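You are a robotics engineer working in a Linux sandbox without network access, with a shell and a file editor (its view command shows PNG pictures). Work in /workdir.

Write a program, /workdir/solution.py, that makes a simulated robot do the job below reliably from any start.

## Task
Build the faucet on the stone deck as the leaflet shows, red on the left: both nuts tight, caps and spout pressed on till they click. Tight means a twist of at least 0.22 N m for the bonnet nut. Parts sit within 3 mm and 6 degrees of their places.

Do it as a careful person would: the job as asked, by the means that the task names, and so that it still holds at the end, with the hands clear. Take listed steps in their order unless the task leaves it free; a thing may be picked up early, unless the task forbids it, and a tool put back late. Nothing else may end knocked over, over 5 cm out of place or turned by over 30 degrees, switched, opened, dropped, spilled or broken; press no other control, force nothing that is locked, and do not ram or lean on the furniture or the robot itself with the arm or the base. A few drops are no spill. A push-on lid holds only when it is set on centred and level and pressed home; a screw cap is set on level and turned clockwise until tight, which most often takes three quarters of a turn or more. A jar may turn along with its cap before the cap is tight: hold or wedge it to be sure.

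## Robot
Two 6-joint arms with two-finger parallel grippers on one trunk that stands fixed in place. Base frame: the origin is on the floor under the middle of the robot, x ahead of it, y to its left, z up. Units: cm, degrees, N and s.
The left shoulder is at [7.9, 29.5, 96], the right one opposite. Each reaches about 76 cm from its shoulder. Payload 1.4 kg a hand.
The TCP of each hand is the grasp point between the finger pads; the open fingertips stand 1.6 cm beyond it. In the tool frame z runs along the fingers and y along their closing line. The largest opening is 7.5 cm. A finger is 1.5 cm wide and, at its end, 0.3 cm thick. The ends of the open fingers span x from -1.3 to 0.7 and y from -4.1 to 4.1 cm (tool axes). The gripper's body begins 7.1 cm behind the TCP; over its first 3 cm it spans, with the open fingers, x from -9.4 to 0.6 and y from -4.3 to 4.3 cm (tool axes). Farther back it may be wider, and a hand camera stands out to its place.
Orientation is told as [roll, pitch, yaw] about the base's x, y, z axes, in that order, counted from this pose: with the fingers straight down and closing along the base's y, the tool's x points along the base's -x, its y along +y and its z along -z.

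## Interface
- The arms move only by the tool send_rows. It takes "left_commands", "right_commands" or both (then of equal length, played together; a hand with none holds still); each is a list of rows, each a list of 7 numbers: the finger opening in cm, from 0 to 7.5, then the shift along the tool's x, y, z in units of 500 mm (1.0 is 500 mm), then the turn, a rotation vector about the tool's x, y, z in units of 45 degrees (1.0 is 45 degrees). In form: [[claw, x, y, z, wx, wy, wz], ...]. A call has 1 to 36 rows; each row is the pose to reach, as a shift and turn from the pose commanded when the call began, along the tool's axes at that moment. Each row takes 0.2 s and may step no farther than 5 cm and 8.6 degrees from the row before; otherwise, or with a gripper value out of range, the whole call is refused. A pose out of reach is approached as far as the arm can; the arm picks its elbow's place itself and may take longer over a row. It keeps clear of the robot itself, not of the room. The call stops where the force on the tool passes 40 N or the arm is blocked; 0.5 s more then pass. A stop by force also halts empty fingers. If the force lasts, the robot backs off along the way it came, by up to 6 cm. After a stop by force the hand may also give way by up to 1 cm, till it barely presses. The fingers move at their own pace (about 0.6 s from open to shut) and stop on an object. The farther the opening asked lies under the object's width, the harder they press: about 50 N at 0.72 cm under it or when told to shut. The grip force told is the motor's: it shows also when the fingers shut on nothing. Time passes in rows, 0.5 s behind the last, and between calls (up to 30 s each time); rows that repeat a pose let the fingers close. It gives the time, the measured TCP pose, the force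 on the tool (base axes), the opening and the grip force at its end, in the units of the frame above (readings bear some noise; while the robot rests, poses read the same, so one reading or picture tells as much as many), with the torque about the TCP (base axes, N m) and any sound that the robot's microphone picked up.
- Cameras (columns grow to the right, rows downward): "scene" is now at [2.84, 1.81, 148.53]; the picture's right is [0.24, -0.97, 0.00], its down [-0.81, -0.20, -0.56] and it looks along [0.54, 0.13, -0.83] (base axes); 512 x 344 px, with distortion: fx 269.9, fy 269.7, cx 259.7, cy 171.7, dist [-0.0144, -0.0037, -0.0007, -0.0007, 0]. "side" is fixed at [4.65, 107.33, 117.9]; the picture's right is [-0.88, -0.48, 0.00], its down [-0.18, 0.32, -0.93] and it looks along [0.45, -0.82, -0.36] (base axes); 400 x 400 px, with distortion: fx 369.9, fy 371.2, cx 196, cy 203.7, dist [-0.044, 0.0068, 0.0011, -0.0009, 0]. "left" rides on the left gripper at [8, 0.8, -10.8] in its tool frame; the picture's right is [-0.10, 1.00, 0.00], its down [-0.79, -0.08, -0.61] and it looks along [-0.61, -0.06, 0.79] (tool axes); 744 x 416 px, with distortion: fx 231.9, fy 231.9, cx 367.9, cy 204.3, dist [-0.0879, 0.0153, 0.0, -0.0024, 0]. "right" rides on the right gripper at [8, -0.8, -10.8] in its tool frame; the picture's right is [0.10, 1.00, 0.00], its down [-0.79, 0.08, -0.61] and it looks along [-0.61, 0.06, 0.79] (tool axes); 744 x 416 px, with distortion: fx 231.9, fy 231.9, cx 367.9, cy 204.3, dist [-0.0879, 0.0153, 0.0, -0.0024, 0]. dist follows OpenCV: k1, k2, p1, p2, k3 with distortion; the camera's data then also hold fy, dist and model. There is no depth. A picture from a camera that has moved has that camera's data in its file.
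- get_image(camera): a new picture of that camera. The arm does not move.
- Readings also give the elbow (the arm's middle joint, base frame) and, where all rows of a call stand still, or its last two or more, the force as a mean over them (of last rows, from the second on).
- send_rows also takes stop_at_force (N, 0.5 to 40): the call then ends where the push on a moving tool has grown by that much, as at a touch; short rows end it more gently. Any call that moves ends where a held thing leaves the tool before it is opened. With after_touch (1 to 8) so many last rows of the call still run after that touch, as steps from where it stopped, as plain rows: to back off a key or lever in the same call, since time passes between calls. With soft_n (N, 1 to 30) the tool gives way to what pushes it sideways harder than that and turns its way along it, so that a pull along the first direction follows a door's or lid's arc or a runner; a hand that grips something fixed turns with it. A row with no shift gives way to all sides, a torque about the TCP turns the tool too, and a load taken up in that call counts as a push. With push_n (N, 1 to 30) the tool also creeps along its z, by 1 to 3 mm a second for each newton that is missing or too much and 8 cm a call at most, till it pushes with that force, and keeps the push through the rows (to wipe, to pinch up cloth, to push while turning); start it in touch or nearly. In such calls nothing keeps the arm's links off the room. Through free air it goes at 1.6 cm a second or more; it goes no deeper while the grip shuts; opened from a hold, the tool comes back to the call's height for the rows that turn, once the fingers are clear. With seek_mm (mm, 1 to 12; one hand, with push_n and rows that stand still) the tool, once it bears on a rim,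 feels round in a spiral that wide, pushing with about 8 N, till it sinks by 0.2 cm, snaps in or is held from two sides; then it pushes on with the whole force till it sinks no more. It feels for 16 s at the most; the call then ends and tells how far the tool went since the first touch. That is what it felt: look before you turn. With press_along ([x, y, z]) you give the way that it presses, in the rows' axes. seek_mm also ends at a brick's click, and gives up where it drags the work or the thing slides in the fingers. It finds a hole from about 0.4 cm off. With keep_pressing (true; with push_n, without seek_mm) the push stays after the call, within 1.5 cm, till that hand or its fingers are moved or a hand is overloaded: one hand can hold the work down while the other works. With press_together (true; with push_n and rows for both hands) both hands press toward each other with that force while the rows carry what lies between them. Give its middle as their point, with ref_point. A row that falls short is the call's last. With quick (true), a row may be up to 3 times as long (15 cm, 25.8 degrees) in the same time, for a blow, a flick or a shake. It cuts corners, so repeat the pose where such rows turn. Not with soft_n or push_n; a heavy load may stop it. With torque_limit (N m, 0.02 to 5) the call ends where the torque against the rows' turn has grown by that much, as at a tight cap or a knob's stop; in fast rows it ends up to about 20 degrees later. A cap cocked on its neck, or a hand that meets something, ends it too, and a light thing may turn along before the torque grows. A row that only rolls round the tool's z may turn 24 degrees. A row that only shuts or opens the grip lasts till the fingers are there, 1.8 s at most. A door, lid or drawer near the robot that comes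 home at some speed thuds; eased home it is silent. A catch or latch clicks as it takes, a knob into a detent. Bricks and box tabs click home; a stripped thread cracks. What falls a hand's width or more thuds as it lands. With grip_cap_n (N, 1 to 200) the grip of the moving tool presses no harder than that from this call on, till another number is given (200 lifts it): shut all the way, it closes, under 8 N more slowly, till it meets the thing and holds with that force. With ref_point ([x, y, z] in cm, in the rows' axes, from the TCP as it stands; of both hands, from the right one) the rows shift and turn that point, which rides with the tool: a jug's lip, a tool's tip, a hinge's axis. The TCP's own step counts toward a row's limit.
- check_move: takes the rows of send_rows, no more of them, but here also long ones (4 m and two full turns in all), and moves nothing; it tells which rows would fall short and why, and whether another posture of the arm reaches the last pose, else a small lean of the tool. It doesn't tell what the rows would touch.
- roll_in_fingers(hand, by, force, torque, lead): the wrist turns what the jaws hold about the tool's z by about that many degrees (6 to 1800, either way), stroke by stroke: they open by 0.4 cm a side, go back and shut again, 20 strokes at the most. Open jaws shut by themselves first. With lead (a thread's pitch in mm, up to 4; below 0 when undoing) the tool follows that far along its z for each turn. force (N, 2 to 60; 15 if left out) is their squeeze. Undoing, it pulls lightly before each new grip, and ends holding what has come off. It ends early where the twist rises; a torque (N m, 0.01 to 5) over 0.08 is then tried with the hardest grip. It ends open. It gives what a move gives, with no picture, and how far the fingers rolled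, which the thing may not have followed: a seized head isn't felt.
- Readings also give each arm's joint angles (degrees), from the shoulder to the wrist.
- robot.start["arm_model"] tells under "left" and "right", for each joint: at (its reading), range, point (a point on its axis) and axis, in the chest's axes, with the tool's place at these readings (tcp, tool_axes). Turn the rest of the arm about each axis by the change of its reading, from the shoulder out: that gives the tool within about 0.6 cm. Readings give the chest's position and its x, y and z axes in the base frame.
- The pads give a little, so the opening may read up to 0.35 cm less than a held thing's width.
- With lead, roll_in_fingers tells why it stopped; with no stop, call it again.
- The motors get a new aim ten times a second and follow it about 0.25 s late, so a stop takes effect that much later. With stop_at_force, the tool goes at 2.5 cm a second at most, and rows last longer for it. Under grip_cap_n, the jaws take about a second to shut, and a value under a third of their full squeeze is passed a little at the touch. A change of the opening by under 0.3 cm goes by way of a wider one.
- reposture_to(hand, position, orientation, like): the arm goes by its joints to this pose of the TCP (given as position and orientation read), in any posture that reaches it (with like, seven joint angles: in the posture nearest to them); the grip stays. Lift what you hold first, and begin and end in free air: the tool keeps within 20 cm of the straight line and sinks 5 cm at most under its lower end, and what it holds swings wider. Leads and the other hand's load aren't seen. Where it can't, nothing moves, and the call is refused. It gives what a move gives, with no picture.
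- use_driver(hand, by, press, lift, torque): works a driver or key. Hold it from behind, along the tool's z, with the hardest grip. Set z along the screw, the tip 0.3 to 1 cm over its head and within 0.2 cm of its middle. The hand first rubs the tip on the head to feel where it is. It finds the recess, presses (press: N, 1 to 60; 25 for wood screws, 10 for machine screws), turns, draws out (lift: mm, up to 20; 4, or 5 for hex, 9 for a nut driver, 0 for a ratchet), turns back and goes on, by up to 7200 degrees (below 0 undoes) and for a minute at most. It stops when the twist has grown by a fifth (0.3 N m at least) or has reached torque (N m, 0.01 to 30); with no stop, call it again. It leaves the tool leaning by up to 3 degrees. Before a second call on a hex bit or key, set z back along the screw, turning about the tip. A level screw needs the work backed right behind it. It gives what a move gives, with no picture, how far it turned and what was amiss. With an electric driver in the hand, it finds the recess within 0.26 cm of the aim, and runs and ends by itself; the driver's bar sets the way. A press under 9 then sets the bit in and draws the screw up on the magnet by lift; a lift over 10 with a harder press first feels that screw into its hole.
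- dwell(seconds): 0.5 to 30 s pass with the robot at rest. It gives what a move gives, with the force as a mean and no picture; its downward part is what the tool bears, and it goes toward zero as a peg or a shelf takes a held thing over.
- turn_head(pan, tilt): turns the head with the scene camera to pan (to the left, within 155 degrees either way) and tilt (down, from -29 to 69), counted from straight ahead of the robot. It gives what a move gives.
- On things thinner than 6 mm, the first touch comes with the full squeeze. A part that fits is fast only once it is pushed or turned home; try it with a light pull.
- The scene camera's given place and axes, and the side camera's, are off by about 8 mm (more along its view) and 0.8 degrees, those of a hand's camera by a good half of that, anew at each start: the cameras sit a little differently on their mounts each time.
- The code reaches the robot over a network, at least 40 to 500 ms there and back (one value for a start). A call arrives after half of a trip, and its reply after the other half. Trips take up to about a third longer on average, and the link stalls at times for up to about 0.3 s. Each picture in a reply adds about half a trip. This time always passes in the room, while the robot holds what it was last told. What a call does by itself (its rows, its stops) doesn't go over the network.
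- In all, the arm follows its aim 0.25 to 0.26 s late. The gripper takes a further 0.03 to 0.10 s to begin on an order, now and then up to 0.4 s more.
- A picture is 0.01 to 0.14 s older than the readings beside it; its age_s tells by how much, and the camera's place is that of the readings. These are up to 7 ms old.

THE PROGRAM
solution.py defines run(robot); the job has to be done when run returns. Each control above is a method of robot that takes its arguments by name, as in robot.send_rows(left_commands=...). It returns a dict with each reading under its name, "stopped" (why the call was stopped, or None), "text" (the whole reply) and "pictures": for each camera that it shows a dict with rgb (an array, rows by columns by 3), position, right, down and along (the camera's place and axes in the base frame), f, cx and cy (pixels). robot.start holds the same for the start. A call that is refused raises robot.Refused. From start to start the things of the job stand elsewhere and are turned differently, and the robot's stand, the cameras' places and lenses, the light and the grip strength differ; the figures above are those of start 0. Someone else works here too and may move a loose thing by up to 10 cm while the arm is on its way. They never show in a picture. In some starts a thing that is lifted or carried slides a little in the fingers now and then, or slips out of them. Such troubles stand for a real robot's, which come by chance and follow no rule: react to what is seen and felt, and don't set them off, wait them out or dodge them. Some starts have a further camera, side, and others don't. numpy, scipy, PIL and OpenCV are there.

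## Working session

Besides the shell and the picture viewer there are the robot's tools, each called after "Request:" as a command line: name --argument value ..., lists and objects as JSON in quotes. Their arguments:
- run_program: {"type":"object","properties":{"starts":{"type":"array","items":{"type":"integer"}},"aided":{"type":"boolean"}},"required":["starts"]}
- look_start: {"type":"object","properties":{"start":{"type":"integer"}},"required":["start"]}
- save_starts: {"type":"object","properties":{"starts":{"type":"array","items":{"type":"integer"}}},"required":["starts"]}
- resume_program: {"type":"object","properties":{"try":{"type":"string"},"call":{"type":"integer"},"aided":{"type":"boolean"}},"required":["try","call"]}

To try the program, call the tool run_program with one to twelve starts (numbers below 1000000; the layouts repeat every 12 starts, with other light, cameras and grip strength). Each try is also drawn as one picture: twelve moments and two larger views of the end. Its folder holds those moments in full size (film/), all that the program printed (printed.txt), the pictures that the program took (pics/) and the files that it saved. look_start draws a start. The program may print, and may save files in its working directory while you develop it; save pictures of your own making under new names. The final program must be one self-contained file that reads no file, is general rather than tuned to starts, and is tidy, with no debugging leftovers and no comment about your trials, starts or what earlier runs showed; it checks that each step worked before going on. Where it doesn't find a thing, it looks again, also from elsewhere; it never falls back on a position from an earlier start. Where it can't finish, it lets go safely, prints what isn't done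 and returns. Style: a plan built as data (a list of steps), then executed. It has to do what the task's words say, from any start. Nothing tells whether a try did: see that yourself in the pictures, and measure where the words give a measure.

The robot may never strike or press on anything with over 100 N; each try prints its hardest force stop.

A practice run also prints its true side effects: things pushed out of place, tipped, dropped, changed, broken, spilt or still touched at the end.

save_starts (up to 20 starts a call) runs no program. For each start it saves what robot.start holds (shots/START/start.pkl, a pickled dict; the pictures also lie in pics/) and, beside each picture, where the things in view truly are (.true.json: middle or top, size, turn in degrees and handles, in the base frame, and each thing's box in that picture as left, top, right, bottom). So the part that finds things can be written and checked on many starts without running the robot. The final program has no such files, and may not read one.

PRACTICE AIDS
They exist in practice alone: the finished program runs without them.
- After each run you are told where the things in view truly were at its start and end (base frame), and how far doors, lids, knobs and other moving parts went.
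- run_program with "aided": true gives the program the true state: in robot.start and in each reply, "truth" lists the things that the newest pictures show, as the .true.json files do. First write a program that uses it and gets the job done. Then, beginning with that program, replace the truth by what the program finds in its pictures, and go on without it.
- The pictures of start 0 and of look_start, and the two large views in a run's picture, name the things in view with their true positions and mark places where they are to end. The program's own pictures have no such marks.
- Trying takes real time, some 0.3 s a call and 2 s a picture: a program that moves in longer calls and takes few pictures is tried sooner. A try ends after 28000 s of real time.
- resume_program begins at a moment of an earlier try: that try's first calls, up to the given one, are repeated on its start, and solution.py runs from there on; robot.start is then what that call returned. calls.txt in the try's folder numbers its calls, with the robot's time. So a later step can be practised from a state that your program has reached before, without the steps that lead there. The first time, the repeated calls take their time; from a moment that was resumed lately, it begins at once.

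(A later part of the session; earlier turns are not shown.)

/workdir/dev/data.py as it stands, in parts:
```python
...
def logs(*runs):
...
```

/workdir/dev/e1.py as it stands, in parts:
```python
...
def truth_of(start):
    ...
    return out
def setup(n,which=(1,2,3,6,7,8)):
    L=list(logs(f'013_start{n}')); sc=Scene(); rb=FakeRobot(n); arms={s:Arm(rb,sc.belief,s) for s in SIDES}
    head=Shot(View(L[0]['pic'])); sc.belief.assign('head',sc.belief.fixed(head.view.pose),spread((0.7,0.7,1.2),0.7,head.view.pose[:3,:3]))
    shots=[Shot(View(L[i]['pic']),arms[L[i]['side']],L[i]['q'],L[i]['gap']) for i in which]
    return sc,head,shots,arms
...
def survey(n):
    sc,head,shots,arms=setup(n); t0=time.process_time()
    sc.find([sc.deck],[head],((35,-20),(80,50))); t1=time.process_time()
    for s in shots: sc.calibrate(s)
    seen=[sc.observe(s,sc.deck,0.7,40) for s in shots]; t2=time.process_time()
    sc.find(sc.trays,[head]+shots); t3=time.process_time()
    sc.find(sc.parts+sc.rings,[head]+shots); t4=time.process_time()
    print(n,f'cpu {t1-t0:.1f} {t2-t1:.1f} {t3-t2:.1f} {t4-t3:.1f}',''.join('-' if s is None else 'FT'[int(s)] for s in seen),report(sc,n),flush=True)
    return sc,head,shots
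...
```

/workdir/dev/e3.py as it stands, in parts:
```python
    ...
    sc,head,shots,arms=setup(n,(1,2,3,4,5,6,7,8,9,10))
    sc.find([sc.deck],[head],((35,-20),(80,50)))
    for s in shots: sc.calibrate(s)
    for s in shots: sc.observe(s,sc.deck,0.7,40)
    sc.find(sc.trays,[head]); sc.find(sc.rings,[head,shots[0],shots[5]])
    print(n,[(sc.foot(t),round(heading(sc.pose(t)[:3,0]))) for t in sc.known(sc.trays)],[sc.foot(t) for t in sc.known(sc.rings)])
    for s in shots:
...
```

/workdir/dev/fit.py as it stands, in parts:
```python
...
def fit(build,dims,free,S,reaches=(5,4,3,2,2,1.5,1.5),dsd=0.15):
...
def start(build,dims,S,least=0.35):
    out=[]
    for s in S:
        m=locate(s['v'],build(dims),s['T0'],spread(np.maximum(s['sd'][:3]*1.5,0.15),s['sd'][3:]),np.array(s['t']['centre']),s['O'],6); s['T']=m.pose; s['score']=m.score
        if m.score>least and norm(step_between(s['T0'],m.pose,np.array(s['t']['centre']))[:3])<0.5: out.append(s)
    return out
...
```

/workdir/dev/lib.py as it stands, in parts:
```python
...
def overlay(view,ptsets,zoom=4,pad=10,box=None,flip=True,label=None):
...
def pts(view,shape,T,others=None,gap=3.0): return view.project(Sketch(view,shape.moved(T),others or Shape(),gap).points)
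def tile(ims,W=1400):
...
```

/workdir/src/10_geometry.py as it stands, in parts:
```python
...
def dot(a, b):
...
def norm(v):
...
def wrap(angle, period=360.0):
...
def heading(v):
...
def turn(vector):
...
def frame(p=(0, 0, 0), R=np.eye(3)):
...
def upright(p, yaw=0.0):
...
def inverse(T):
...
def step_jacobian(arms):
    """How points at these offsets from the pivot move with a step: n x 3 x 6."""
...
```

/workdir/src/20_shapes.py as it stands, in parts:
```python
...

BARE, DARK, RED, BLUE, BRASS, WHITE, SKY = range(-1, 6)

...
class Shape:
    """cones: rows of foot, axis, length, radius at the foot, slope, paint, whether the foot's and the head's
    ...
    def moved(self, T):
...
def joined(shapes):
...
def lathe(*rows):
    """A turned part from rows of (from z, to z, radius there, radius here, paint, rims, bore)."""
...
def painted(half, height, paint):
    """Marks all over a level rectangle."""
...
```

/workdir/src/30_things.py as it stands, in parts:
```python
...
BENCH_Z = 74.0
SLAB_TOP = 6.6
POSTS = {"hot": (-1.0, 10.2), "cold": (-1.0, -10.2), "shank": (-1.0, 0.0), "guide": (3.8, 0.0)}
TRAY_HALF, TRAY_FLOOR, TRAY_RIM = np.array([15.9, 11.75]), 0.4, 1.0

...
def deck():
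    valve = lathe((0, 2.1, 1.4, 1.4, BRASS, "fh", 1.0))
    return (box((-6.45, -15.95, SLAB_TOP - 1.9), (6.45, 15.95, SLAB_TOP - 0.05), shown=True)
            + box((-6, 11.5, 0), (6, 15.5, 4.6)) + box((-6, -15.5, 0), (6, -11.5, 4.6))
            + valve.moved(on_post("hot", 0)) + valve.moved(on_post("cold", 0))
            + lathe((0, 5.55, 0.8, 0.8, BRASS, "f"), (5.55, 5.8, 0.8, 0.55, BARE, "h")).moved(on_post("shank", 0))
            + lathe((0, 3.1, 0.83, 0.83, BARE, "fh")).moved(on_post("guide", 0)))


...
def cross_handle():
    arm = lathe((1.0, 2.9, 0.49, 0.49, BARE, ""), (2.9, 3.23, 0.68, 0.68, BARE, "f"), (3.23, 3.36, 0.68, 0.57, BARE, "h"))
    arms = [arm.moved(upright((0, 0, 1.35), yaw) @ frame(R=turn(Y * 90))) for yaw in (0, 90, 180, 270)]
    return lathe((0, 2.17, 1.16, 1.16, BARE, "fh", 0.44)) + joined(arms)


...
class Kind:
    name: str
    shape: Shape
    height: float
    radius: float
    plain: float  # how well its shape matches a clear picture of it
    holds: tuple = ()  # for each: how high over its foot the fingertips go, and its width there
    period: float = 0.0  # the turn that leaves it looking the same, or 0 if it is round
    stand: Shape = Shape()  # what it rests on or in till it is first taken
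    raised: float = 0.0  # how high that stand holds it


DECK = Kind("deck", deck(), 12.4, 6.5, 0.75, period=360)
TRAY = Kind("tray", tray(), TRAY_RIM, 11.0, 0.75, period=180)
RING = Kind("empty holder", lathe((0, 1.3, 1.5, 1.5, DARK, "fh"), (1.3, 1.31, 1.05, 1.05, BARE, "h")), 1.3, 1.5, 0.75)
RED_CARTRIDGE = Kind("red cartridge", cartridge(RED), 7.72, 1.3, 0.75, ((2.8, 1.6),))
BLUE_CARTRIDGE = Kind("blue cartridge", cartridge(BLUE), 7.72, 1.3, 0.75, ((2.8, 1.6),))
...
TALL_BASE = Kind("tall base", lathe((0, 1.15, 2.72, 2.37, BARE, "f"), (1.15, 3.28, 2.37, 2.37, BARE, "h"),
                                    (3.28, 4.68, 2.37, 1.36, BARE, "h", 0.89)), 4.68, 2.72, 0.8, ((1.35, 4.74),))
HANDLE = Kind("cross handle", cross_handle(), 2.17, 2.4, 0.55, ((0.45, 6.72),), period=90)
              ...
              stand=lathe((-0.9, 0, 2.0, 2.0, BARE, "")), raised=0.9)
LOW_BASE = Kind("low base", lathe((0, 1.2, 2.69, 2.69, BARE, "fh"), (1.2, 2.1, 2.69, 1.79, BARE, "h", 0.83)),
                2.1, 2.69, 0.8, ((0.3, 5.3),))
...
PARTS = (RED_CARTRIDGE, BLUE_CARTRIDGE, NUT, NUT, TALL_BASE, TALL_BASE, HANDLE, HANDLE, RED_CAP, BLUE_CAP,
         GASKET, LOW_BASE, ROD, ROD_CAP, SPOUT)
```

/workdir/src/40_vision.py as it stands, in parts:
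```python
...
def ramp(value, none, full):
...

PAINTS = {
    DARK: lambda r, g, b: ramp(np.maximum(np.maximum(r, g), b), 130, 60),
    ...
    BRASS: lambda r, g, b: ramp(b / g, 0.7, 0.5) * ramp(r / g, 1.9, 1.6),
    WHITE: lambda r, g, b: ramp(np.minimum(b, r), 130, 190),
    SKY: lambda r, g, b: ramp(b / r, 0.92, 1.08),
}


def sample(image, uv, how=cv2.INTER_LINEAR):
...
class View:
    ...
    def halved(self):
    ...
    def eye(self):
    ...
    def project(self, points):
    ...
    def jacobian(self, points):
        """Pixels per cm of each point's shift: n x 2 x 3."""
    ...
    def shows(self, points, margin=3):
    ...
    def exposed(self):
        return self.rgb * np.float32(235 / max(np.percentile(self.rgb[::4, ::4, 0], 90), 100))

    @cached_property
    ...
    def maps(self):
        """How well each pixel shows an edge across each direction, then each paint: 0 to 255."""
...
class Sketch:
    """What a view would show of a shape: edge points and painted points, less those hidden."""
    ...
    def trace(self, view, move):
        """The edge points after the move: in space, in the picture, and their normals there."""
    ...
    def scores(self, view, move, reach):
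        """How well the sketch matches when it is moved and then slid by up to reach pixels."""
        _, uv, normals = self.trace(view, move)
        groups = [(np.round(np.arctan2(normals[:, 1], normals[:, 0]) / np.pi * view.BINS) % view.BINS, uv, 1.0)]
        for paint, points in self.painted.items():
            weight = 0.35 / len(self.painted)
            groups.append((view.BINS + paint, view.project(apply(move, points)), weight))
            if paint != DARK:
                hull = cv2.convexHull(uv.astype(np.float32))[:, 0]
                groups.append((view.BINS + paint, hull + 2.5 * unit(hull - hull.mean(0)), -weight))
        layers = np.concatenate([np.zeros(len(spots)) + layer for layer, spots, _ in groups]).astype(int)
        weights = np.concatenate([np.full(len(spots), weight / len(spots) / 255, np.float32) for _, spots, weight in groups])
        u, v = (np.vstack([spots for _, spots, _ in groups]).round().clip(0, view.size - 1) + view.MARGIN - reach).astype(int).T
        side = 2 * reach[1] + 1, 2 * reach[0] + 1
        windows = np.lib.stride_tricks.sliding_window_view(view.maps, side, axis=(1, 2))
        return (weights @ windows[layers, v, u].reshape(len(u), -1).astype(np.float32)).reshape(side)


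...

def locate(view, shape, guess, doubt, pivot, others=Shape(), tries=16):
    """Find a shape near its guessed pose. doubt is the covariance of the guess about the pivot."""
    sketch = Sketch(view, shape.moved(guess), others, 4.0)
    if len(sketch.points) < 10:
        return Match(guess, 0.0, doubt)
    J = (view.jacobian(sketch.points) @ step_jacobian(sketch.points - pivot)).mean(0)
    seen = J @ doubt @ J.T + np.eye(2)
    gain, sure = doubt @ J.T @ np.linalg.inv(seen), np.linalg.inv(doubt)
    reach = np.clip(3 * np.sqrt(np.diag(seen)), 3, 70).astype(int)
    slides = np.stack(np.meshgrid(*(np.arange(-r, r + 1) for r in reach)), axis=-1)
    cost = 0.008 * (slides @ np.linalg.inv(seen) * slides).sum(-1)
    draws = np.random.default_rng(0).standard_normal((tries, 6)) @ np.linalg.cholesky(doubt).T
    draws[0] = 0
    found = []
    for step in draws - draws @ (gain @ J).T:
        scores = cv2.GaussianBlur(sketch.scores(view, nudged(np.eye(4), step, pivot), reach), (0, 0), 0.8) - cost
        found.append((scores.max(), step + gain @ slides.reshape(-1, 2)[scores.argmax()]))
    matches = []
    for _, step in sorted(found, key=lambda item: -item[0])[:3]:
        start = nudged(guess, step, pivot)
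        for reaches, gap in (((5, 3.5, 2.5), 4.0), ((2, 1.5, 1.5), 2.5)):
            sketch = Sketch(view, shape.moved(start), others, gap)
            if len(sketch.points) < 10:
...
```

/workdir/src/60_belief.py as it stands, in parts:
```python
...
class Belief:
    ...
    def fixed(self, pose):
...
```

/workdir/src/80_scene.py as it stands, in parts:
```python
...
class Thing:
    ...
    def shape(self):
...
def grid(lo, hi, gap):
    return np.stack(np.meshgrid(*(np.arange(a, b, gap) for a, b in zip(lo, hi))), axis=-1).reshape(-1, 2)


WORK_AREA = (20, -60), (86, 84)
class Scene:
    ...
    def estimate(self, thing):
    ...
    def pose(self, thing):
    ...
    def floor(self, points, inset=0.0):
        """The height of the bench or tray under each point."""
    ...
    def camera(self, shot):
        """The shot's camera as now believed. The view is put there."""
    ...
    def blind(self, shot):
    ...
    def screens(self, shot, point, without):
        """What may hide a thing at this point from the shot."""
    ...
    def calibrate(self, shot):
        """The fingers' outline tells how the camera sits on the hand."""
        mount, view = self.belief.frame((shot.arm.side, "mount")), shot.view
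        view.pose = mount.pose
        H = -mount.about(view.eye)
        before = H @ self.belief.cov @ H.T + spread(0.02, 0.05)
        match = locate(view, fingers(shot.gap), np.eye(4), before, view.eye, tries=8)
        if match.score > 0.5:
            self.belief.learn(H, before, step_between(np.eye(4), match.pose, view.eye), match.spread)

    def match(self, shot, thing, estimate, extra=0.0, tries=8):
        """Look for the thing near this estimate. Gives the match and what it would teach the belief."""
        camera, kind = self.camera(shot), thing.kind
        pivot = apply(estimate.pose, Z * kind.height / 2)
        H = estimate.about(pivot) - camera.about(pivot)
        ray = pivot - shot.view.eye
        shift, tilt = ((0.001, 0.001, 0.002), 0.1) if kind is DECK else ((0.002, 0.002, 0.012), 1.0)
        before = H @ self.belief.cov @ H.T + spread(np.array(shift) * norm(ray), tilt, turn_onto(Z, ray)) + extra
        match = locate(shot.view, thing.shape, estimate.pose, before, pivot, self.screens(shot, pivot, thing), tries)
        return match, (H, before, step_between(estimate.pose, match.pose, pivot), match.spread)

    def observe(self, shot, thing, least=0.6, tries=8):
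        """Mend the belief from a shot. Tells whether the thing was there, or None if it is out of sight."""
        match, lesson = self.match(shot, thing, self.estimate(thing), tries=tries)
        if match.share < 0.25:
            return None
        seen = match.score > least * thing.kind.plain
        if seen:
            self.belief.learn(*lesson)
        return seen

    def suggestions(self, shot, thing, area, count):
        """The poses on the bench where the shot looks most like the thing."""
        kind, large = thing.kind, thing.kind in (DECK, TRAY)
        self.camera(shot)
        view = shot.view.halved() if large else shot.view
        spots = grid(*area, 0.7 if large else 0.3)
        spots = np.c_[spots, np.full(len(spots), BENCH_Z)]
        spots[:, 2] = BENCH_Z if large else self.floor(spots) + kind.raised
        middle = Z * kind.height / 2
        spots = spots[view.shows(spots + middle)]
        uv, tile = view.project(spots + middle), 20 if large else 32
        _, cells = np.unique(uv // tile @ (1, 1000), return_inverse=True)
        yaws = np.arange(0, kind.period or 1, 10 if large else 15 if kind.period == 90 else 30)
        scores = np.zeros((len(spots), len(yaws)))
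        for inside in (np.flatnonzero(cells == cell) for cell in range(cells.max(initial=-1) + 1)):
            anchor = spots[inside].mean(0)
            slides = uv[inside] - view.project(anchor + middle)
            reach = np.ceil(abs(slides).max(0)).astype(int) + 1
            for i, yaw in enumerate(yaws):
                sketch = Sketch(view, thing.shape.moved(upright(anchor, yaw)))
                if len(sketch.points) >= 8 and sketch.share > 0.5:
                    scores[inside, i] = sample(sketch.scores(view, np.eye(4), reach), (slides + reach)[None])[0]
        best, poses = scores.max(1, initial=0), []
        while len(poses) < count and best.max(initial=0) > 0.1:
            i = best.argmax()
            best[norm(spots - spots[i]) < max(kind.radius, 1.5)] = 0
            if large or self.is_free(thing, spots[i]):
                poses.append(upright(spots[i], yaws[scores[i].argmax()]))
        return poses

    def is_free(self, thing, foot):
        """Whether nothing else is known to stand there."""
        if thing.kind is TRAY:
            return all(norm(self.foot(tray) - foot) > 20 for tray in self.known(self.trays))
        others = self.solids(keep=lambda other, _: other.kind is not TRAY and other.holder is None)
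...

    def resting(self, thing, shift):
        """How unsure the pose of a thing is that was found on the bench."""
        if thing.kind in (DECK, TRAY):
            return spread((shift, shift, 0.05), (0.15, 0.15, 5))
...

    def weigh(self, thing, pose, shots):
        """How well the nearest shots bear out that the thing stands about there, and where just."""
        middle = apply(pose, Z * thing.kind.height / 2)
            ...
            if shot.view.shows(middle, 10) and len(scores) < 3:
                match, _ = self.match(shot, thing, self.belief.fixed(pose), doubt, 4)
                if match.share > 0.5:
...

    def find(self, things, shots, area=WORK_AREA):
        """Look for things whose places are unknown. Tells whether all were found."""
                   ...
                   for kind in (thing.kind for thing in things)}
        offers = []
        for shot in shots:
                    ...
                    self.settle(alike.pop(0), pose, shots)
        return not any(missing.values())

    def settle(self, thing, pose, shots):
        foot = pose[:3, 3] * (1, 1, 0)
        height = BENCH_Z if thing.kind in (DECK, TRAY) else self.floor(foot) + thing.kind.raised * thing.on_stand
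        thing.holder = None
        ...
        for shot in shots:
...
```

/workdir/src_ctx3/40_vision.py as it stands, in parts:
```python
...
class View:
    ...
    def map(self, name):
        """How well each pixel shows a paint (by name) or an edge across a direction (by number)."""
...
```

```bash
cd /workdir && python3 - <<'EOF'
p='/workdir/src/30_things.py'; s=open(p).read()
s=s.replace('''SLAB_TOP - 0.05), shown=True)
''','''SLAB_TOP - 0.05), shown=True)
            + painted(np.array([6.45, 15.95]), SLAB_TOP, WHITE)
''')
open(p,'w').write(s)
p='/workdir/src/80_scene.py'; s=open(p).read()
s=s.replace("10 if large else 15","5 if large else 15")
s=s.replace('''                    scores[inside, i] = sample(sketch.scores(view, np.eye(4), reach), (slides + reach)[None])[0]
''','''                    table = cv2.GaussianBlur(sketch.scores(view, np.eye(4), reach), (0, 0), 0.6)
                    scores[inside, i] = sample(table, (slides + reach)[None])[0]
''')
s=s.replace('''                poses.append(upright(spots[i], yaws[scores[i].argmax()]))
''','''                poses += [upright(spots[i], yaws[scores[i].argmax()] + flip) for flip in (0, 180)[:1 + (kind is DECK)]]
''')
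open(p,'w').write(s)
EOF
cd dev; cat > e4.py <<'EOF'
from e1 import *
for n in range(12):
    sc,head,shots,arms=setup(n); T=[T for name,T in truth_of(n) if name=='deck'][0]; t0=time.process_time()
    out=[]
    for p in sc.suggestions(head,sc.deck,((35,-20),(80,50)),6):
            m,_=sc.match(head,sc.deck,sc.belief.fixed(p),sc.resting(sc.deck,0.8),12); P=m.pose
            out.append(f"{m.score:.2f}({norm(P[:3,3]-T[:3,3]):.0f},{wrap(heading(P[:3,0])-heading(T[:3,0])):.0f})")
    print(n,out,round(time.process_time()-t0,1))
EOF
python3 e4.py
```

```text
0 ['0.71(1,-1)', '0.59(2,-180)', '0.38(20,5)', '0.39(21,-178)', '0.38(7,-151)', '0.35(6,30)'] 2.4
1 ['0.75(1,-0)', '0.62(2,180)', '0.32(28,-88)', '0.27(27,100)', '0.30(35,88)', '0.26(35,-84)'] 2.0
2 ['0.76(1,1)', '0.62(3,-179)', '0.36(10,-0)', '0.33(11,-177)', '0.39(21,0)', '0.34(21,-177)'] 2.1
3 ['0.70(2,-1)', '0.55(2,-179)', '0.32(12,-0)', '0.34(12,-176)', '0.31(37,86)', '0.27(39,-92)'] 1.4
4 ['0.67(1,0)', '0.50(2,-180)', '0.30(19,176)', '0.35(19,2)', '0.35(9,-174)', '0.31(8,2)'] 1.6
5 ['0.72(3,0)', '0.55(3,-179)', '0.29(12,0)', '0.23(11,-179)', '0.28(26,31)', '0.31(27,-153)'] 1.5
6 ['0.68(2,0)', '0.51(2,-180)', '0.31(12,10)', '0.29(12,-167)', '0.35(7,-152)', '0.37(6,27)'] 1.6
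7 ['0.79(1,0)', '0.59(3,-179)', '0.40(21,7)', '0.33(22,-175)', '0.39(28,-84)', '0.25(27,101)'] 1.9
8 ['0.68(3,-0)', '0.43(4,180)', '0.32(12,169)', '0.33(12,-5)', '0.31(9,-96)', '0.30(11,83)'] 1.8
9 ['0.82(2,1)', '0.63(2,-179)', '0.32(39,3)', '0.29(41,-177)', '0.36(11,179)', '0.33(10,0)'] 1.9
10 ['0.70(1,0)', '0.53(1,-179)', '0.37(9,0)', '0.32(9,-177)', '0.40(19,0)', '0.34(20,175)'] 1.7
11 ['0.74(2,0)', '0.64(2,-179)', '0.30(19,-137)', '0.30(17,43)', '0.39(7,-152)', '0.44(5,28)'] 2.2
```

```bash
cd /workdir && python3 - <<'EOF'
p='/workdir/src/80_scene.py'; s=open(p).read()
s=s.replace("self.belief.fixed(pose), doubt, 4)","self.belief.fixed(pose), doubt)")
s=s.replace("extra=0.0, tries=8):","extra=0.0):").replace("def observe(self, shot, thing, least=0.6, tries=8):","def observe(self, shot, thing, least=0.6):").replace("self.estimate(thing), tries=tries)","self.estimate(thing))")
s=s.replace('''        match = locate(shot.view, thing.shape''','''        blur = np.sqrt(np.trace(before[3:, 3:] - np.diag([0, 0, before[5, 5] * (not kind.period)])))
        tries = int(np.clip(0.15 * blur * (kind.height + 2 * kind.radius) ** 2 / norm(ray) * 10, 3, 40))
        match = locate(shot.view, thing.shape''')
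open(p,'w').write(s)
EOF
python3 - <<'EOF'
p='/workdir/src/80_scene.py'; s=open(p).read()
a=s.index("        blur = np.sqrt"); b=s.index("        match = locate(shot.view, thing.shape")
s=s[:a]+s[b:]
s=s.replace("self.screens(shot, pivot, thing), tries)","self.screens(shot, pivot, thing))").replace("before, view.eye, tries=8)","before, view.eye)")
open(p,'w').write(s)
p='/workdir/src/40_vision.py'; s=open(p).read()
s=s.replace("others=Shape(), tries=16):","others=Shape()):")
a=s.index("    J = (view.jacobian(sketch.points)"); b=s.index("    found = []")
s=s[:a]+'''    each = view.jacobian(sketch.points) @ step_jacobian(sketch.points - pivot)
    J = each.mean(0)
    seen = J @ doubt @ J.T + np.eye(2)
    gain, sure = doubt @ J.T @ np.linalg.inv(seen), np.linalg.inv(doubt)
    reach = np.clip(3 * np.sqrt(np.diag(seen)), 3, 70).astype(int)
    slides = np.stack(np.meshgrid(*(np.arange(-r, r + 1) for r in reach)), axis=-1)
    cost = 0.008 * dot(slides @ np.linalg.inv(seen), slides)
    draws = np.random.default_rng(0).standard_normal((48, 6)) @ np.linalg.cholesky(doubt).T
    draws[0] = 0
    draws -= draws @ (gain @ J).T
    normals = sketch.trace(view, np.eye(4))[2]
    warp = np.std((normals[:, None] @ each)[:, 0] @ draws.T)
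'''+s[b:]
s=s.replace("    for step in draws - draws @ (gain @ J).T:","    for step in draws[:math.ceil(8 * warp ** 2)]:")
open(p,'w').write(s)
p='/workdir/src/80_scene.py'; s=open(p).read()
s=s.replace("while len(poses) < count and","while len(poses) < count and")
open(p,'w').write(s)
s=open('/workdir/dev/e1.py').read()
s=s.replace('''    sc.find([sc.deck],[head],((35,-20),(80,50))); t1=time.process_time()
    for s in shots: sc.calibrate(s)
    seen=[sc.observe(s,sc.deck,0.7,40) for s in shots]; t2=time.process_time()
''','''    for s in shots: sc.calibrate(s)
    t1=time.process_time(); sc.find([sc.deck],[head]+shots)
    seen=[sc.observe(s,sc.deck,0.7) for s in shots]; t2=time.process_time()
''')
open('/workdir/dev/e1.py','w').write(s)
s=open('/workdir/dev/e3.py').read()
s=s.replace('''    sc.find([sc.deck],[head],((35,-20),(80,50)))
    for s in shots: sc.calibrate(s)
    for s in shots: sc.observe(s,sc.deck,0.7,40)
''','''    for s in shots: sc.calibrate(s)
    sc.find([sc.deck],[head]+shots)
''').replace("    print(n,[(sc.foot","    0 and print(n,[(sc.foot")
open('/workdir/dev/e3.py','w').write(s)
s=open('/workdir/dev/fit.py').read().replace("s['O'],6)","s['O'])"); open('/workdir/dev/fit.py','w').write(s)
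EOF
cd dev; python3 e3.py 2>&1 | sed 's/np.float64//g'
```

```text
7 views a=15.995(0.09) b=11.832(0.06) h=0.977(0.19) u=0.291(0.07)
   depth/side/z residual mean [-0.05 -0.08  0.  ] sd [0.21 0.13 0.12]
[(0.63), (0.59), (0.61), (0.6), (0.65), (0.57), (0.59)]
1 views h=0.997(0.06) r=1.598(0.02) b=1.093(0.02)
   depth/side/z residual mean [ 0.15 -0.08  0.01] sd [0. 0. 0.]
[(0.94)]
```

View /workdir/v/e3.png

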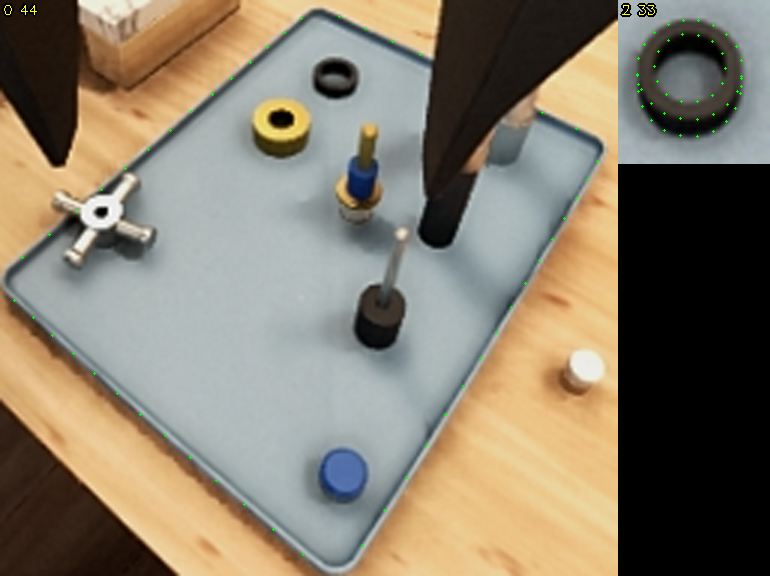

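```bash
cd /workdir && python3 - <<'EOF'
p='/workdir/src/30_things.py'; s=open(p).read()
s=s.replace("np.array([15.9, 11.75])","np.array([16.0, 11.85])").replace('''lathe((0, 1.3, 1.5, 1.5, DARK, "fh"), (1.3, 1.31, 1.05, 1.05, BARE, "h")), 1.3, 1.5, 0.75)''','''lathe((0, 1.0, 1.6, 1.6, DARK, "fh", 1.09)), 1.0, 1.6, 0.8)''')
open(p,'w').write(s)
EOF
cd dev; cat > e5.py <<'EOF'
from e1 import *
import collections
res=collections.defaultdict(list)
for n in map(int,sys.argv[1:]):
    sc,head,shots,arms=setup(n)
    for s in shots: sc.calibrate(s)
    sc.find([sc.deck],[head]+shots); sc.find(sc.trays,[head]+shots); sc.find(sc.rings,[head]+shots)
    tr=truth_of(n); G=[T for name,T in tr if name=='deck'][0]@inverse(sc.pose(sc.deck))
    for kind in dict.fromkeys(PARTS):
        th=[t for t in sc.parts if t.kind is kind][0]; t0=time.process_time()
        sug=sc.suggestions(head,th,WORK_AREA,8); t1=time.process_time()
        W=[sc.weigh(th,p,[head]+shots) for p in sug]; t2=time.process_time()
        mine=[inverse(G)@T for name,T in tr if name==kind.name]
        for T in mine:
            hit=[i for i,p in enumerate(sug) if norm(p[:3,3]-T[:3,3])<2.0]
            res[kind.name].append(('T',n,hit[0] if hit else -1,(W[hit[0]][0] if hit else sc.weigh(th,T,[head]+shots)[0])*kind.plain,t1-t0,t2-t1))
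        for (m,P),p in zip(W,sug):
            if min(norm(p[:3,3]-T[:3,3]) for T in mine)>2.0:
                near=[name for name,T in tr if norm(T[:3,3]-p[:3,3])<4]
                res[kind.name].append(('F',n,near[0] if near else str(p[:2,3].round()),m*kind.plain))
pickle.dump(dict(res),open(f'/tmp/e5_{sys.argv[1]}.pkl','wb'))
EOF
cat > e6.py <<'EOF'
import pickle,numpy as np
A=pickle.load(open('/tmp/e5_0.pkl','rb'));B=pickle.load(open('/tmp/e5_6.pkl','rb'))
for k in A:
    r=A[k]+B[k]; T=[x for x in r if x[0]=='T']; F=sorted([x for x in r if x[0]=='F'],key=lambda x:-x[3])
    print(k,'cpu %.1f %.1f'%(np.mean([x[4] for x in T]),np.mean([x[5] for x in T])),'rank',''.join('x' if x[2]<0 else str(x[2]) for x in T),' true',' '.join('%.0f(%d)'%(100*x[3],x[1]) for x in sorted(T,key=lambda x:x[3])[:4]),'med %.0f'%(100*np.median([x[3] for x in T])),' false',' '.join('%.0f(%d %s)'%(100*x[3],x[1],x[2]) for x in F[:3]))
EOF
(python3 e5.py 0 1 2 3 4 5 & python3 e5.py 6 7 8 9 10 11; wait); python3 e6.py
```

```text
red cartridge cpu 0.2 0.4 rank 000000000000  true 9(5) 46(9) 52(0) 58(10) med 61  false 72(4 red cartridge) 61(6 red cartridge) 58(1 red cartridge)
blue cartridge cpu 0.2 0.4 rank 000743000xx2  true 10(5) 10(4) 16(1) 44(3) med 58  false 54(4 red cartridge) 53(4 red cartridge) 47(3 red cartridge)
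bonnet nut cpu 0.2 0.5 rank 101001012010101010101010  true 6(1) 53(0) 61(5) 68(9) med 86  false 96(11 bonnet nut) 65(7 low base) 52(2 low base)
tall base cpu 0.2 0.5 rank 020101x1x3402102411x1201  true 6(9) 16(1) 55(5) 59(4) med 82  false 66(6 gasket) 64(10 gasket) 64(3 gasket)
cross handle cpu 0.7 0.6 rank xxxxxxxxxxxxxxxxxxxxxxxx  true 6(5) 11(9) 28(3) 34(1) med 60  false 52(3 gasket) 52(0 gasket) 52(2 gasket)
red index cap cpu 0.2 0.4 rank 110111100000  true 37(4) 47(5) 50(3) 50(0) med 61  false 59(4 red cartridge) 58(4 red cartridge) 57(8 red cartridge)
blue index cap cpu 0.2 0.5 rank xx60x0400250  true 45(1) 46(5) 67(6) 70(3) med 75  false 55(8 blue cartridge) 50(6 blue cartridge) 50(11 red index cap)
gasket cpu 0.2 0.4 rank 0x00xx00000x  true 81(3) 81(0) 83(5) 84(6) med 88  false 53(7 tall base) 52(6 [49. 75.]) 50(6 [49. 70.])
low base cpu 0.2 0.5 rank 714xx0514x15  true 45(3) 54(5) 55(1) 64(9) med 71  false 82(7 bonnet nut) 82(8 gasket) 81(8 gasket)
lift rod cpu 0.2 0.4 rank 001620402100  true 56(1) 61(5) 79(4) 82(10) med 82  false 63(10 [ 47. -23.]) 61(10 [ 49. -24.]) 61(3 [ 52. -13.])
white rod cap cpu 0.2 0.4 rank 505x021312x0  true 45(1) 53(0) 54(9) 54(3) med 59  false 55(11 low base) 44(8 low base) 44(7 low base)
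spout cpu 1.3 0.8 rank 000010000000  true 46(5) 63(1) 73(3) 82(9) med 83  false 67(2 [ 59. -26.]) 67(9 [ 70. -39.]) 66(11 spout)
```

```bash
cd /workdir && python3 - <<'EOF'
p='/workdir/src/20_shapes.py'; s=open(p).read()
s=s.replace("WHITE, SKY = range(-1, 6)","WHITE, SKY, STEEL = range(-1, 7)")
open(p,'w').write(s)
p='/workdir/src/40_vision.py'; s=open(p).read()
s=s.replace('''PAINTS = {''','''# Steel mirrors what is around it, so its entry tells what cannot be steel and counts against a match.
PAINTS = {''').replace('''0.92, 1.08),
}''','''0.92, 1.08),
    STEEL: lambda r, g, b: np.maximum(ramp(np.maximum(r, b), 110, 60), ramp(np.minimum(b / g, np.minimum(g / r, r / b)), 0.65, 0.45)),
}''')
s=s.replace('''            weight = 0.35 / len(self.painted)
            groups''','''            weight = -0.5 if paint == STEEL else 0.35 / len(self.painted.keys() - {STEEL})
            groups''').replace("if paint != DARK:","if paint not in (DARK, STEEL):")
open(p,'w').write(s)
p='/workdir/src/30_things.py'; s=open(p).read()
s=s.replace('2.37, 1.36, BARE','2.37, 1.36, STEEL').replace('2.69, 1.79, BARE','2.69, 1.79, STEEL').replace('1.16, 1.16, BARE, "fh", 0.44','1.16, 1.16, STEEL, "fh", 0.44')
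open(p,'w').write(s)
p='/workdir/src/80_scene.py'; s=open(p).read()
a=s.index('    def suggestions'); b=s.index('    def is_free')
s=s[:a]+'''    def likeness(self, shot, thing, spots):
        """How much the shot looks like the thing standing at each spot, and at what yaw."""
        self.camera(shot)
        kind, view = thing.kind, shot.view.halved() if thing.kind.large else shot.view
        middle = Z * kind.height / 2
        near = np.flatnonzero(view.shows(spots + middle) & (norm(spots - view.eye) < (62 if shot.arm else 150)))
        uv = view.project(spots[near] + middle)
        _, tiles = np.unique(uv // (20 if kind.large else 40) @ (1, 1000), return_inverse=True)
        yaws = np.arange(0, kind.period or 1, 5 if kind.large else 18 if kind.period == 90 else 30)
        scores = np.zeros((len(spots), len(yaws)), np.float32)
        for inside in (tiles == tile for tile in range(tiles.max(initial=-1) + 1)):
            anchor = spots[near[inside]].mean(0)
            slides = uv[inside] - view.project(anchor + middle)
            reach = np.ceil(abs(slides).max(0)).astype(int) + 1
            for i, yaw in enumerate(yaws):
                sketch = Sketch(view, thing.shape.moved(upright(anchor, yaw)))
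                if len(sketch.points) < 8 or sketch.share < 0.5:
                    break
                table = cv2.GaussianBlur(sketch.scores(view, np.eye(4), reach), (0, 0), 0.6)
                scores[near[inside], i] = sample(table, (slides + reach)[None])[0]
                if scores[near[inside]].max() < 0.1:
                    break
        return scores.max(1), yaws[scores.argmax(1)]

    def suggestions(self, shots, thing, area, count):
        """The poses on the bench where the shots agree best that the thing stands."""
        kind = thing.kind
        spots = grid(*area, 0.7 if kind.large else 0.3)
        size, spots = spots.shape[:2], spots.reshape(-1, 3)
        spots[:, 2] = self.rest_height(thing, spots)
        scores, yaws = map(np.array, zip(*(self.likeness(shot, thing, spots) for shot in shots)))
        nearby = np.array([cv2.dilate(score.reshape(size), np.ones((5, 5))).ravel() for score in scores])
        agreed, poses = np.sort(nearby, axis=0)[-2:].mean(0), []
        while len(poses) < count and agreed.max() > 0.15:
            gaps = norm(spots - spots[agreed.argmax()])
            agreed[gaps < kind.radius + 1] = 0
            shot, i = np.unravel_index((scores * (gaps < 1.5)).argmax(), scores.shape)
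            if self.is_free(thing, spots[i]):
                poses += [upright(spots[i], yaws[shot, i] + flip) for flip in (0, 180)[:1 + (kind is DECK)]]
        return poses

    def rest_height(self, thing, points):
        return BENCH_Z if thing.kind.large else self.floor(points) + thing.kind.raised * thing.on_stand

'''+s[b:]
s=s.replace('''    return np.stack(np.meshgrid(*(np.arange(a, b, gap) for a, b in zip(lo, hi))), axis=-1).reshape(-1, 2)''','''    """Points all over a rectangle of the bench."""
    return np.stack(np.meshgrid(*(np.arange(a, b, gap) for a, b in zip(lo, hi)), [BENCH_Z]), axis=-1)[:, :, 0]''')
s=s.replace('''        if thing.kind in (DECK, TRAY):''','''        if thing.kind.large:''').replace('''BENCH_Z if thing.kind in (DECK, TRAY) else self.floor(foot) + thing.kind.raised * thing.on_stand''','''self.rest_height(thing, foot)''')
a=s.index('        offers = []'); b=s.index('        return not any')
s=s[:a]+'''        offers = [(*self.weigh(alike[0], pose, shots), alike) for kind, alike in missing.items() if alike
                  for pose in self.suggestions(shots[:1] if kind.large else shots, alike[0], area, len(alike) + 2)]
        for merit, pose, alike in sorted(offers, key=lambda offer: -offer[0]):
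            if merit > 0.6 and alike and self.is_free(alike[0], pose[:3, 3]):
                self.settle(alike.pop(0), pose, shots)
'''+s[b:]
open(p,'w').write(s)
p='/workdir/src/30_things.py'; s=open(p).read()
s=s.replace('''holds it

''','''holds it

    @property
    def large(self):
        return self.radius > 5

''')
open(p,'w').write(s)
s=open('dev/e5.py').read().replace("sc.suggestions(head,th,WORK_AREA,8)","sc.suggestions([head]+shots,th,WORK_AREA,5)"); open('dev/e5.py','w').write(s)
s=open('dev/e1.py').read().replace("which=(1,2,3,6,7,8)","which=(1,2,6,7)"); open('dev/e1.py','w').write(s)
EOF
cd dev; (python3 e5.py 0 1 2 3 4 5 & python3 e5.py 6 7 8 9 10 11; wait); python3 e6.py
```

```text
red cartridge cpu 0.7 0.3 rank 100000000000  true 46(2) 50(3) 54(0) 55(7) med 61  false 65(4 [66. 49.]) 48(10 blue cartridge) 48(4 blue cartridge)
blue cartridge cpu 0.7 0.3 rank 0000000x0010  true 40(3) 43(1) 51(7) 53(10) med 54  false 51(5 red cartridge) 51(5 red cartridge) 50(4 red cartridge)
bonnet nut cpu 0.6 0.2 rank 100110101010100101010101  true 75(6) 78(3) 80(4) 82(3) med 87  false 87(11 bonnet nut) 66(7 low base) 62(9 low base)
tall base cpu 0.6 0.3 rank 010x1001011010100101010x  true 18(1) 65(5) 70(11) 74(7) med 82  false 54(9 low base) 49(10 low base) 46(6 low base)
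cross handle cpu 2.2 0.3 rank x02301x0x0xxx020x0xx4001  true 27(3) 29(6) 31(5) 33(4) med 48  false 45(4 low base) 43(9 tall base) 43(10 low base)
red index cap cpu 0.5 0.2 rank 000110000001  true 51(4) 59(0) 59(3) 60(5) med 69  false 59(8 red cartridge) 59(8 red cartridge) 58(9 red cartridge)
blue index cap cpu 0.6 0.2 rank 000000000000  true 63(5) 64(6) 65(9) 67(1) med 72  false 55(4 blue cartridge) 52(8 blue cartridge) 52(0 blue cartridge)
gasket cpu 0.6 0.2 rank 00000000000x  true 67(5) 71(0) 77(3) 83(1) med 85  false 57(7 tall base) 55(6 tall base) 54(6 [49. 70.])
low base cpu 0.6 0.3 rank 101200101001  true 56(3) 67(5) 68(1) 69(0) med 75  false 67(6 bonnet nut) 66(9 [ 52. -48.]) 56(4 bonnet nut)
lift rod cpu 0.6 0.3 rank 000000000000  true 79(4) 79(9) 79(1) 80(10) med 81  false 65(0 [ 54. -11.]) 65(0 [ 54. -11.]) 64(0 [ 55. -11.])
white rod cap cpu 0.5 0.2 rank 000000000000  true 50(0) 52(6) 53(3) 56(9) med 58  false 53(11 low base) 45(8 low base) 45(4 tall base)
spout cpu 4.9 0.4 rank 000001000000  true 68(5) 80(1) 82(2) 82(6) med 82  false 70(10 [ 54. -27.]) 69(10 bonnet nut) 67(6 spout)
```

```bash
cd /workdir/dev; cat > e7.py <<'EOF'
from e1 import *
ims=[]
for n,kind in ((3,HANDLE),(6,HANDLE),(4,HANDLE),(1,BLUE_CARTRIDGE),(2,RED_CARTRIDGE)):
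    sc,head,shots,arms=setup(n)
    for s in shots: sc.calibrate(s)
    sc.find([sc.deck],[head]+shots); sc.find(sc.trays,[head]+shots); sc.find(sc.rings,[head]+shots)
    tr=truth_of(n); G=[T for name,T in tr if name=='deck'][0]@inverse(sc.pose(sc.deck))
    th=[t for t in sc.parts if t.kind is kind][0]
    for T in [inverse(G)@T for name,T in tr if name==kind.name]:
        for s in sorted(shots,key=lambda s:norm(s.view.eye-T[:3,3]))[:2]:
            m,_=sc.match(s,th,sc.belief.fixed(T),sc.resting(th,0.5))
            if m.share>0.5:
                P=pts(s.view,th.shape,m.pose,sc.blind(s),2.5)
                ims.append(overlay(s.view,[P],4,5,label=f'{n} {m.score:.2f} {wrap(heading(m.pose[:3,0])-heading(T[:3,0])):.0f}'))
cv2.imwrite('/workdir/v/e7.png',tile(ims,1300))
EOF
python3 e7.py
```

```text
(no output)
```

View /workdir/v/e7.png

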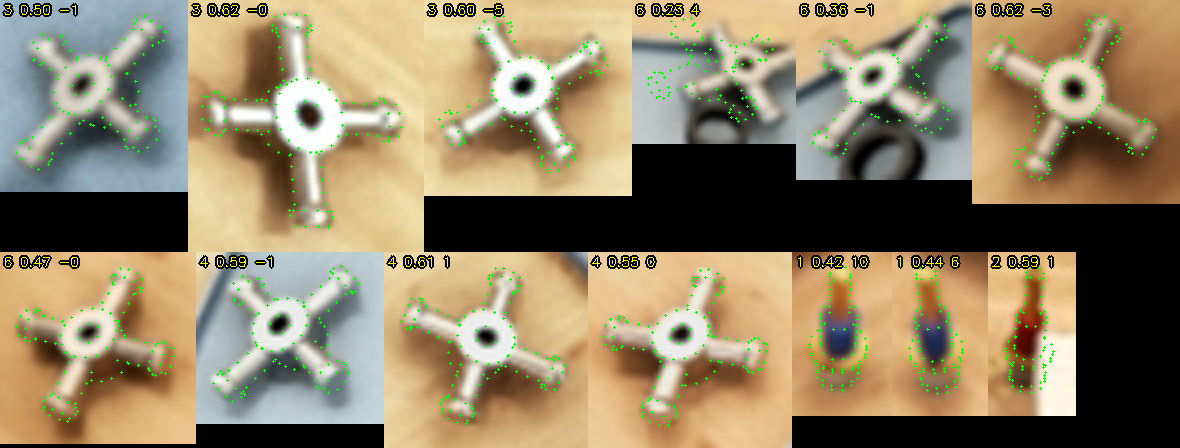

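```bash
cd /workdir/dev; cat > e8.py <<'EOF'
from e1 import *
for n in range(12):
    L=list(logs(f'013_start{n}')); out=[]
    for i in (0,1,2,6,7):
        a=L[i]['pic']['rgb'][::3,::3].reshape(-1,3).astype(float); r,g,b=a.T
        w=(r>0.7*np.percentile(r,90))&(b<0.8*r)&(b>0.3*r)&(g>0.6*r)&(g<0.97*r)
        t=(b>r*0.95)&(b>90)
        m=np.median(a[w],0); out.append(f"{w.mean():.2f} {m[0]:.0f},{m[1]:.0f},{m[2]:.0f} t"+','.join('%.0f'%v for v in np.median(a[t],0)*(230,185,130)/m))
    print(n,' | '.join(out))
EOF
python3 e8.py
```

```text
0 0.26 214,176,128 t160,171,171 | 0.36 222,177,130 t170,174,164 | 0.36 229,181,129 t162,172,171 | 0.28 226,186,133 t169,176,173 | 0.28 245,202,148 t170,178,171
1 0.35 226,188,145 t180,175,160 | 0.26 245,202,150 t176,176,170 | 0.25 240,195,147 t186,193,187 | 0.29 235,192,147 t182,187,176 | 0.22 253,209,151 t173,174,174
2 0.28 220,181,131 t155,167,169 | 0.28 218,179,132 t158,173,172 | 0.31 219,177,126 t147,169,178 | 0.30 251,204,143 t168,180,184 | 0.32 236,193,144 t164,173,167
3 0.19 217,180,136 t161,177,173 | 0.26 195,164,119 t158,175,180 | 0.23 212,175,126 t156,179,189 | 0.18 236,213,158 t176,182,181 | 0.17 227,204,152 t165,175,179
4 0.19 250,216,165 t195,187,176 | 0.19 253,229,176 t188,182,172 | 0.23 246,218,164 t180,182,178 | 0.29 228,192,158 t252,242,204 | 0.26 253,217,161 t190,182,173
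5 0.20 200,160,112 t144,162,171 | 0.28 207,168,120 t148,165,170 | 0.23 208,168,120 t148,172,179 | 0.24 225,181,124 t155,168,176 | 0.26 204,163,112 t159,175,183
6 0.22 224,187,136 t172,173,165 | 0.30 226,190,140 t168,172,166 | 0.34 231,193,141 t178,183,178 | 0.39 194,157,109 t181,183,178 | 0.38 187,152,111 t171,174,162
7 0.31 216,170,122 t158,166,168 | 0.29 225,181,133 t159,168,166 | 0.27 239,188,132 t150,167,178 | 0.23 225,185,129 t164,175,182 | 0.25 224,183,129 t160,172,177
8 0.16 199,164,119 t161,175,180 | 0.23 216,170,123 t144,164,173 | 0.25 205,163,115 t142,166,179 | 0.21 236,190,137 t150,169,180 | 0.21 219,176,127 t144,163,175
9 0.16 228,189,134 t161,170,170 | 0.16 225,183,134 t160,176,179 | 0.20 226,185,132 t146,166,177 | 0.16 202,165,116 t149,169,179 | 0.19 215,175,123 t155,170,179
10 0.21 236,193,139 t167,172,167 | 0.29 234,194,134 t169,175,176 | 0.31 211,172,119 t164,180,181 | 0.24 227,190,134 t183,187,190 | 0.21 226,194,141 t178,177,172
11 0.17 220,193,146 t166,170,171 | 0.18 196,165,125 t155,172,172 | 0.17 178,147,107 t142,166,179 | 0.18 236,199,148 t156,171,175 | 0.18 243,206,154 t156,165,166
```

```bash
cd /workdir && python3 - <<'EOF'
p='/workdir/src/40_vision.py'; s=open(p).read()
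s=s.replace('''        return self.rgb * np.float32(235 / max(np.percentile(self.rgb[::4, ::4, 0], 90), 100))
''','''        """The picture with its brightness and colour cast evened out by the wood of the bench."""
        pixels = self.rgb[::3, ::3].reshape(-1, 3).astype(float)
        r, g, b = pixels.T
        bright = max(np.percentile(r, 90), 100)
        wood = (r > 0.7 * bright) & (abs(b - 0.55 * r) < 0.25 * r) & (abs(g - 0.79 * r) < 0.19 * r)
        return self.rgb * np.float32(WOOD / np.median(pixels[wood], axis=0) if wood.mean() > 0.05 else 235 / bright)
''').replace("# Steel mirrors","WOOD = np.array([228, 188, 137])\n# Steel mirrors").replace("130, 190),","170, 205),").replace("0.92, 1.08)","0.85, 1.0)")
open(p,'w').write(s)
p='/workdir/src/30_things.py'; s=open(p).read()
s=s.replace('''    arms = [arm.moved(upright((0, 0, 1.35), yaw) @ frame(R=turn(Y * 90))) for yaw in (0, 90, 180, 270)]
    return lathe((0, 2.17, 1.16, 1.16, STEEL, "fh", 0.44)) + joined(arms)''','''    arm = arm.moved(frame(Z * 1.35, turn(Y * 90))) + Shape(marks=[(x, 0, 2.18 if x < 1 else 1.85, WHITE) for x in (0.8, 1.8, 2.5)])
    return lathe((0, 2.17, 1.16, 1.16, STEEL, "fh", 0.44)) + joined([arm.moved(upright(0, yaw)) for yaw in (0, 90, 180, 270)])''')
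open(p,'w').write(s)
EOF
cd dev; (python3 e5.py 0 1 2 3 4 5 & python3 e5.py 6 7 8 9 10 11; wait); python3 e6.py
```

```text
red cartridge cpu 0.6 0.3 rank 100000000000  true 46(2) 48(3) 54(0) 56(7) med 61  false 49(4 blue cartridge) 48(5 blue cartridge) 47(10 blue cartridge)
blue cartridge cpu 0.6 0.2 rank 0000000x0000  true 38(3) 43(1) 53(11) 54(7) med 55  false 52(5 red cartridge) 52(5 red cartridge) 51(4 red cartridge)
bonnet nut cpu 0.6 0.2 rank 100110101010100101010101  true 74(6) 78(3) 81(4) 83(5) med 87  false 87(11 bonnet nut) 66(7 low base) 63(9 low base)
tall base cpu 0.6 0.3 rank 010x1001011010100101010x  true 17(1) 67(5) 70(11) 74(7) med 83  false 49(10 low base) 47(4 low base) 45(7 low base)
cross handle cpu 2.2 0.3 rank 01200140x01xx01040022010  true 26(6) 31(4) 32(3) 36(5) med 47  false 33(10 low base) 32(9 low base) 32(9 tall base)
red index cap cpu 0.6 0.2 rank 000110000001  true 52(4) 58(0) 59(5) 61(3) med 69  false 59(5 red cartridge) 59(8 red cartridge) 59(10 red cartridge)
blue index cap cpu 0.5 0.2 rank 000000000000  true 63(1) 66(6) 66(9) 67(4) med 73  false 52(8 blue cartridge) 51(8 [ 50. -27.]) 51(9 red index cap)
gasket cpu 0.6 0.2 rank 00000000000x  true 67(5) 71(0) 81(3) 83(1) med 86  false 55(6 tall base) 55(7 tall base) 54(6 [49. 70.])
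low base cpu 0.6 0.3 rank 011200101001  true 56(3) 66(5) 68(1) 68(0) med 75  false 66(6 bonnet nut) 65(9 [ 52. -48.]) 63(11 tall base)
lift rod cpu 0.6 0.3 rank 000000000000  true 78(4) 79(9) 79(1) 80(10) med 81  false 64(0 [ 54. -11.]) 64(0 [ 54. -11.]) 64(10 [ 48. -23.])
white rod cap cpu 0.6 0.2 rank 000000000000  true 50(0) 52(6) 59(1) 60(8) med 62  false 46(11 low base) 46(10 [71. -5.]) 45(3 low base)
spout cpu 5.0 0.4 rank 000001002000  true 69(5) 80(1) 82(2) 82(6) med 82  false 70(10 [ 54. -28.]) 69(10 bonnet nut) 67(0 spout)
```

```bash
cd /workdir/dev; cat > e9.py <<'EOF'
from e1 import *
for n in (4,3):
    sc,head,shots,arms=setup(n)
    for s in shots: sc.calibrate(s)
    sc.find([sc.deck],[head]+shots); sc.find(sc.trays,[head]+shots); sc.find(sc.rings,[head]+shots)
    tr=truth_of(n); G=[T for name,T in tr if name=='deck'][0]@inverse(sc.pose(sc.deck))
    th=[t for t in sc.parts if t.kind is HANDLE][0]
    for T in [inverse(G)@T for name,T in tr if name==HANDLE.name]:
        print('true',T[:3,3],heading(T[:3,0])%90)
        for s in [head]+shots:
            m,_=sc.match(s,th,sc.belief.fixed(T),sc.resting(th,0.5))
            spots=grid(T[:2,3]-1.5,T[:2,3]+1.5,0.3).reshape(-1,3); a,y=sc.likeness(s,th,spots)
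            sk=Sketch(s.view,th.shape.moved(m.pose))
            print('  %.0f'%norm(s.view.eye-T[:3,3]),'%.2f %.2f'%(m.score,m.share),'like %.2f'%a.max(),y[a.argmax()],{int(k):(len(v),round(float(sample(s.view.maps[8+int(k)],s.view.project(v)[None]+72).mean()/255),2)) for k,v in sk.painted.items()})
    for p in sc.suggestions([head]+shots,th,WORK_AREA,4): print(p[:3,3],heading(p[:3,0]),sc.weigh(th,p,[head]+shots)[0]*.55)
EOF
python3 e9.py
```

```text
true [39.82 55.97 74.42] 58.99031931028368
  100 0.22 1.00 like 0.15 54 {0: (6, 0.0), 4: (12, 0.38), 6: (10, 0.04)}
  45 0.47 1.00 like 0.33 54 {0: (6, 0.92), 4: (12, 0.64), 6: (10, 0.16)}
  54 0.00 0.00 like 0.00 0 {}
  98 0.00 0.00 like 0.00 0 {}
  82 0.26 1.00 like 0.00 0 {0: (6, 0.0), 4: (12, 0.53), 6: (10, 0.12)}
true [36.83  3.01 73.97] 30.99033300204824
  83 0.35 1.00 like 0.26 36 {0: (6, 0.0), 4: (12, 0.47), 6: (10, 0.0)}
  50 0.54 1.00 like 0.43 36 {0: (6, 0.95), 4: (12, 0.44), 6: (9, 0.04)}
  42 0.54 1.00 like 0.39 36 {0: (6, 0.84), 4: (12, 0.59), 6: (9, 0.02)}
  53 0.44 1.00 like 0.29 36 {0: (6, 0.75), 4: (12, 0.76), 6: (10, 0.24)}
  42 0.53 1.00 like 0.39 36 {0: (6, 0.79), 4: (12, 0.67), 6: (9, 0.07)}
[36.8  3.  74. ] 36.0 0.5224585999681973
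[50.6 57.  74.4] 54.0 0.28517811447289154
[65.   6.9 74. ] 72.0 0.0
[42.8 17.7 74. ] 18.0 0.22454633454764214
true [38.06 58.98 74.47] 57.914249396146445
  100 0.16 1.00 like 0.22 0 {0: (6, 0.04), 4: (12, 0.44), 6: (10, 0.15)}
  45 0.49 1.00 like 0.34 54 {0: (6, 0.74), 4: (12, 0.74), 6: (9, 0.15)}
  56 0.00 0.00 like 0.00 0 {}
  102 0.00 0.00 like 0.00 0 {}
  86 0.29 1.00 like 0.00 0 {0: (6, 0.46), 4: (12, 0.05), 6: (9, 0.02)}
true [ 38.83 -26.85  73.97] 35.91426991849413
  87 0.31 1.00 like 0.23 36 {0: (6, 0.0), 4: (12, 0.45), 6: (10, 0.07)}
  73 0.31 0.85 like 0.00 0 {0: (6, 0.39), 4: (10, 0.05), 6: (10, 0.05)}
  59 0.12 0.66 like 0.13 54 {0: (6, 0.0), 4: (12, 0.0), 6: (9, 0.05)}
  40 0.59 1.00 like 0.44 36 {0: (6, 0.94), 4: (12, 0.84), 6: (10, 0.06)}
  40 0.60 1.00 like 0.46 36 {0: (6, 0.9), 4: (12, 0.85), 6: (8, 0.06)}
[ 38.9 -27.   74. ] 36.0 0.4482562835699048
[43.7 72.6 74. ] 0.0 0.2362505796424845
[37.1 11.4 74. ] 54.0 0.2570204329271543
[ 32.9 -10.2  74.4] 18.0 0.24245384605859094
```

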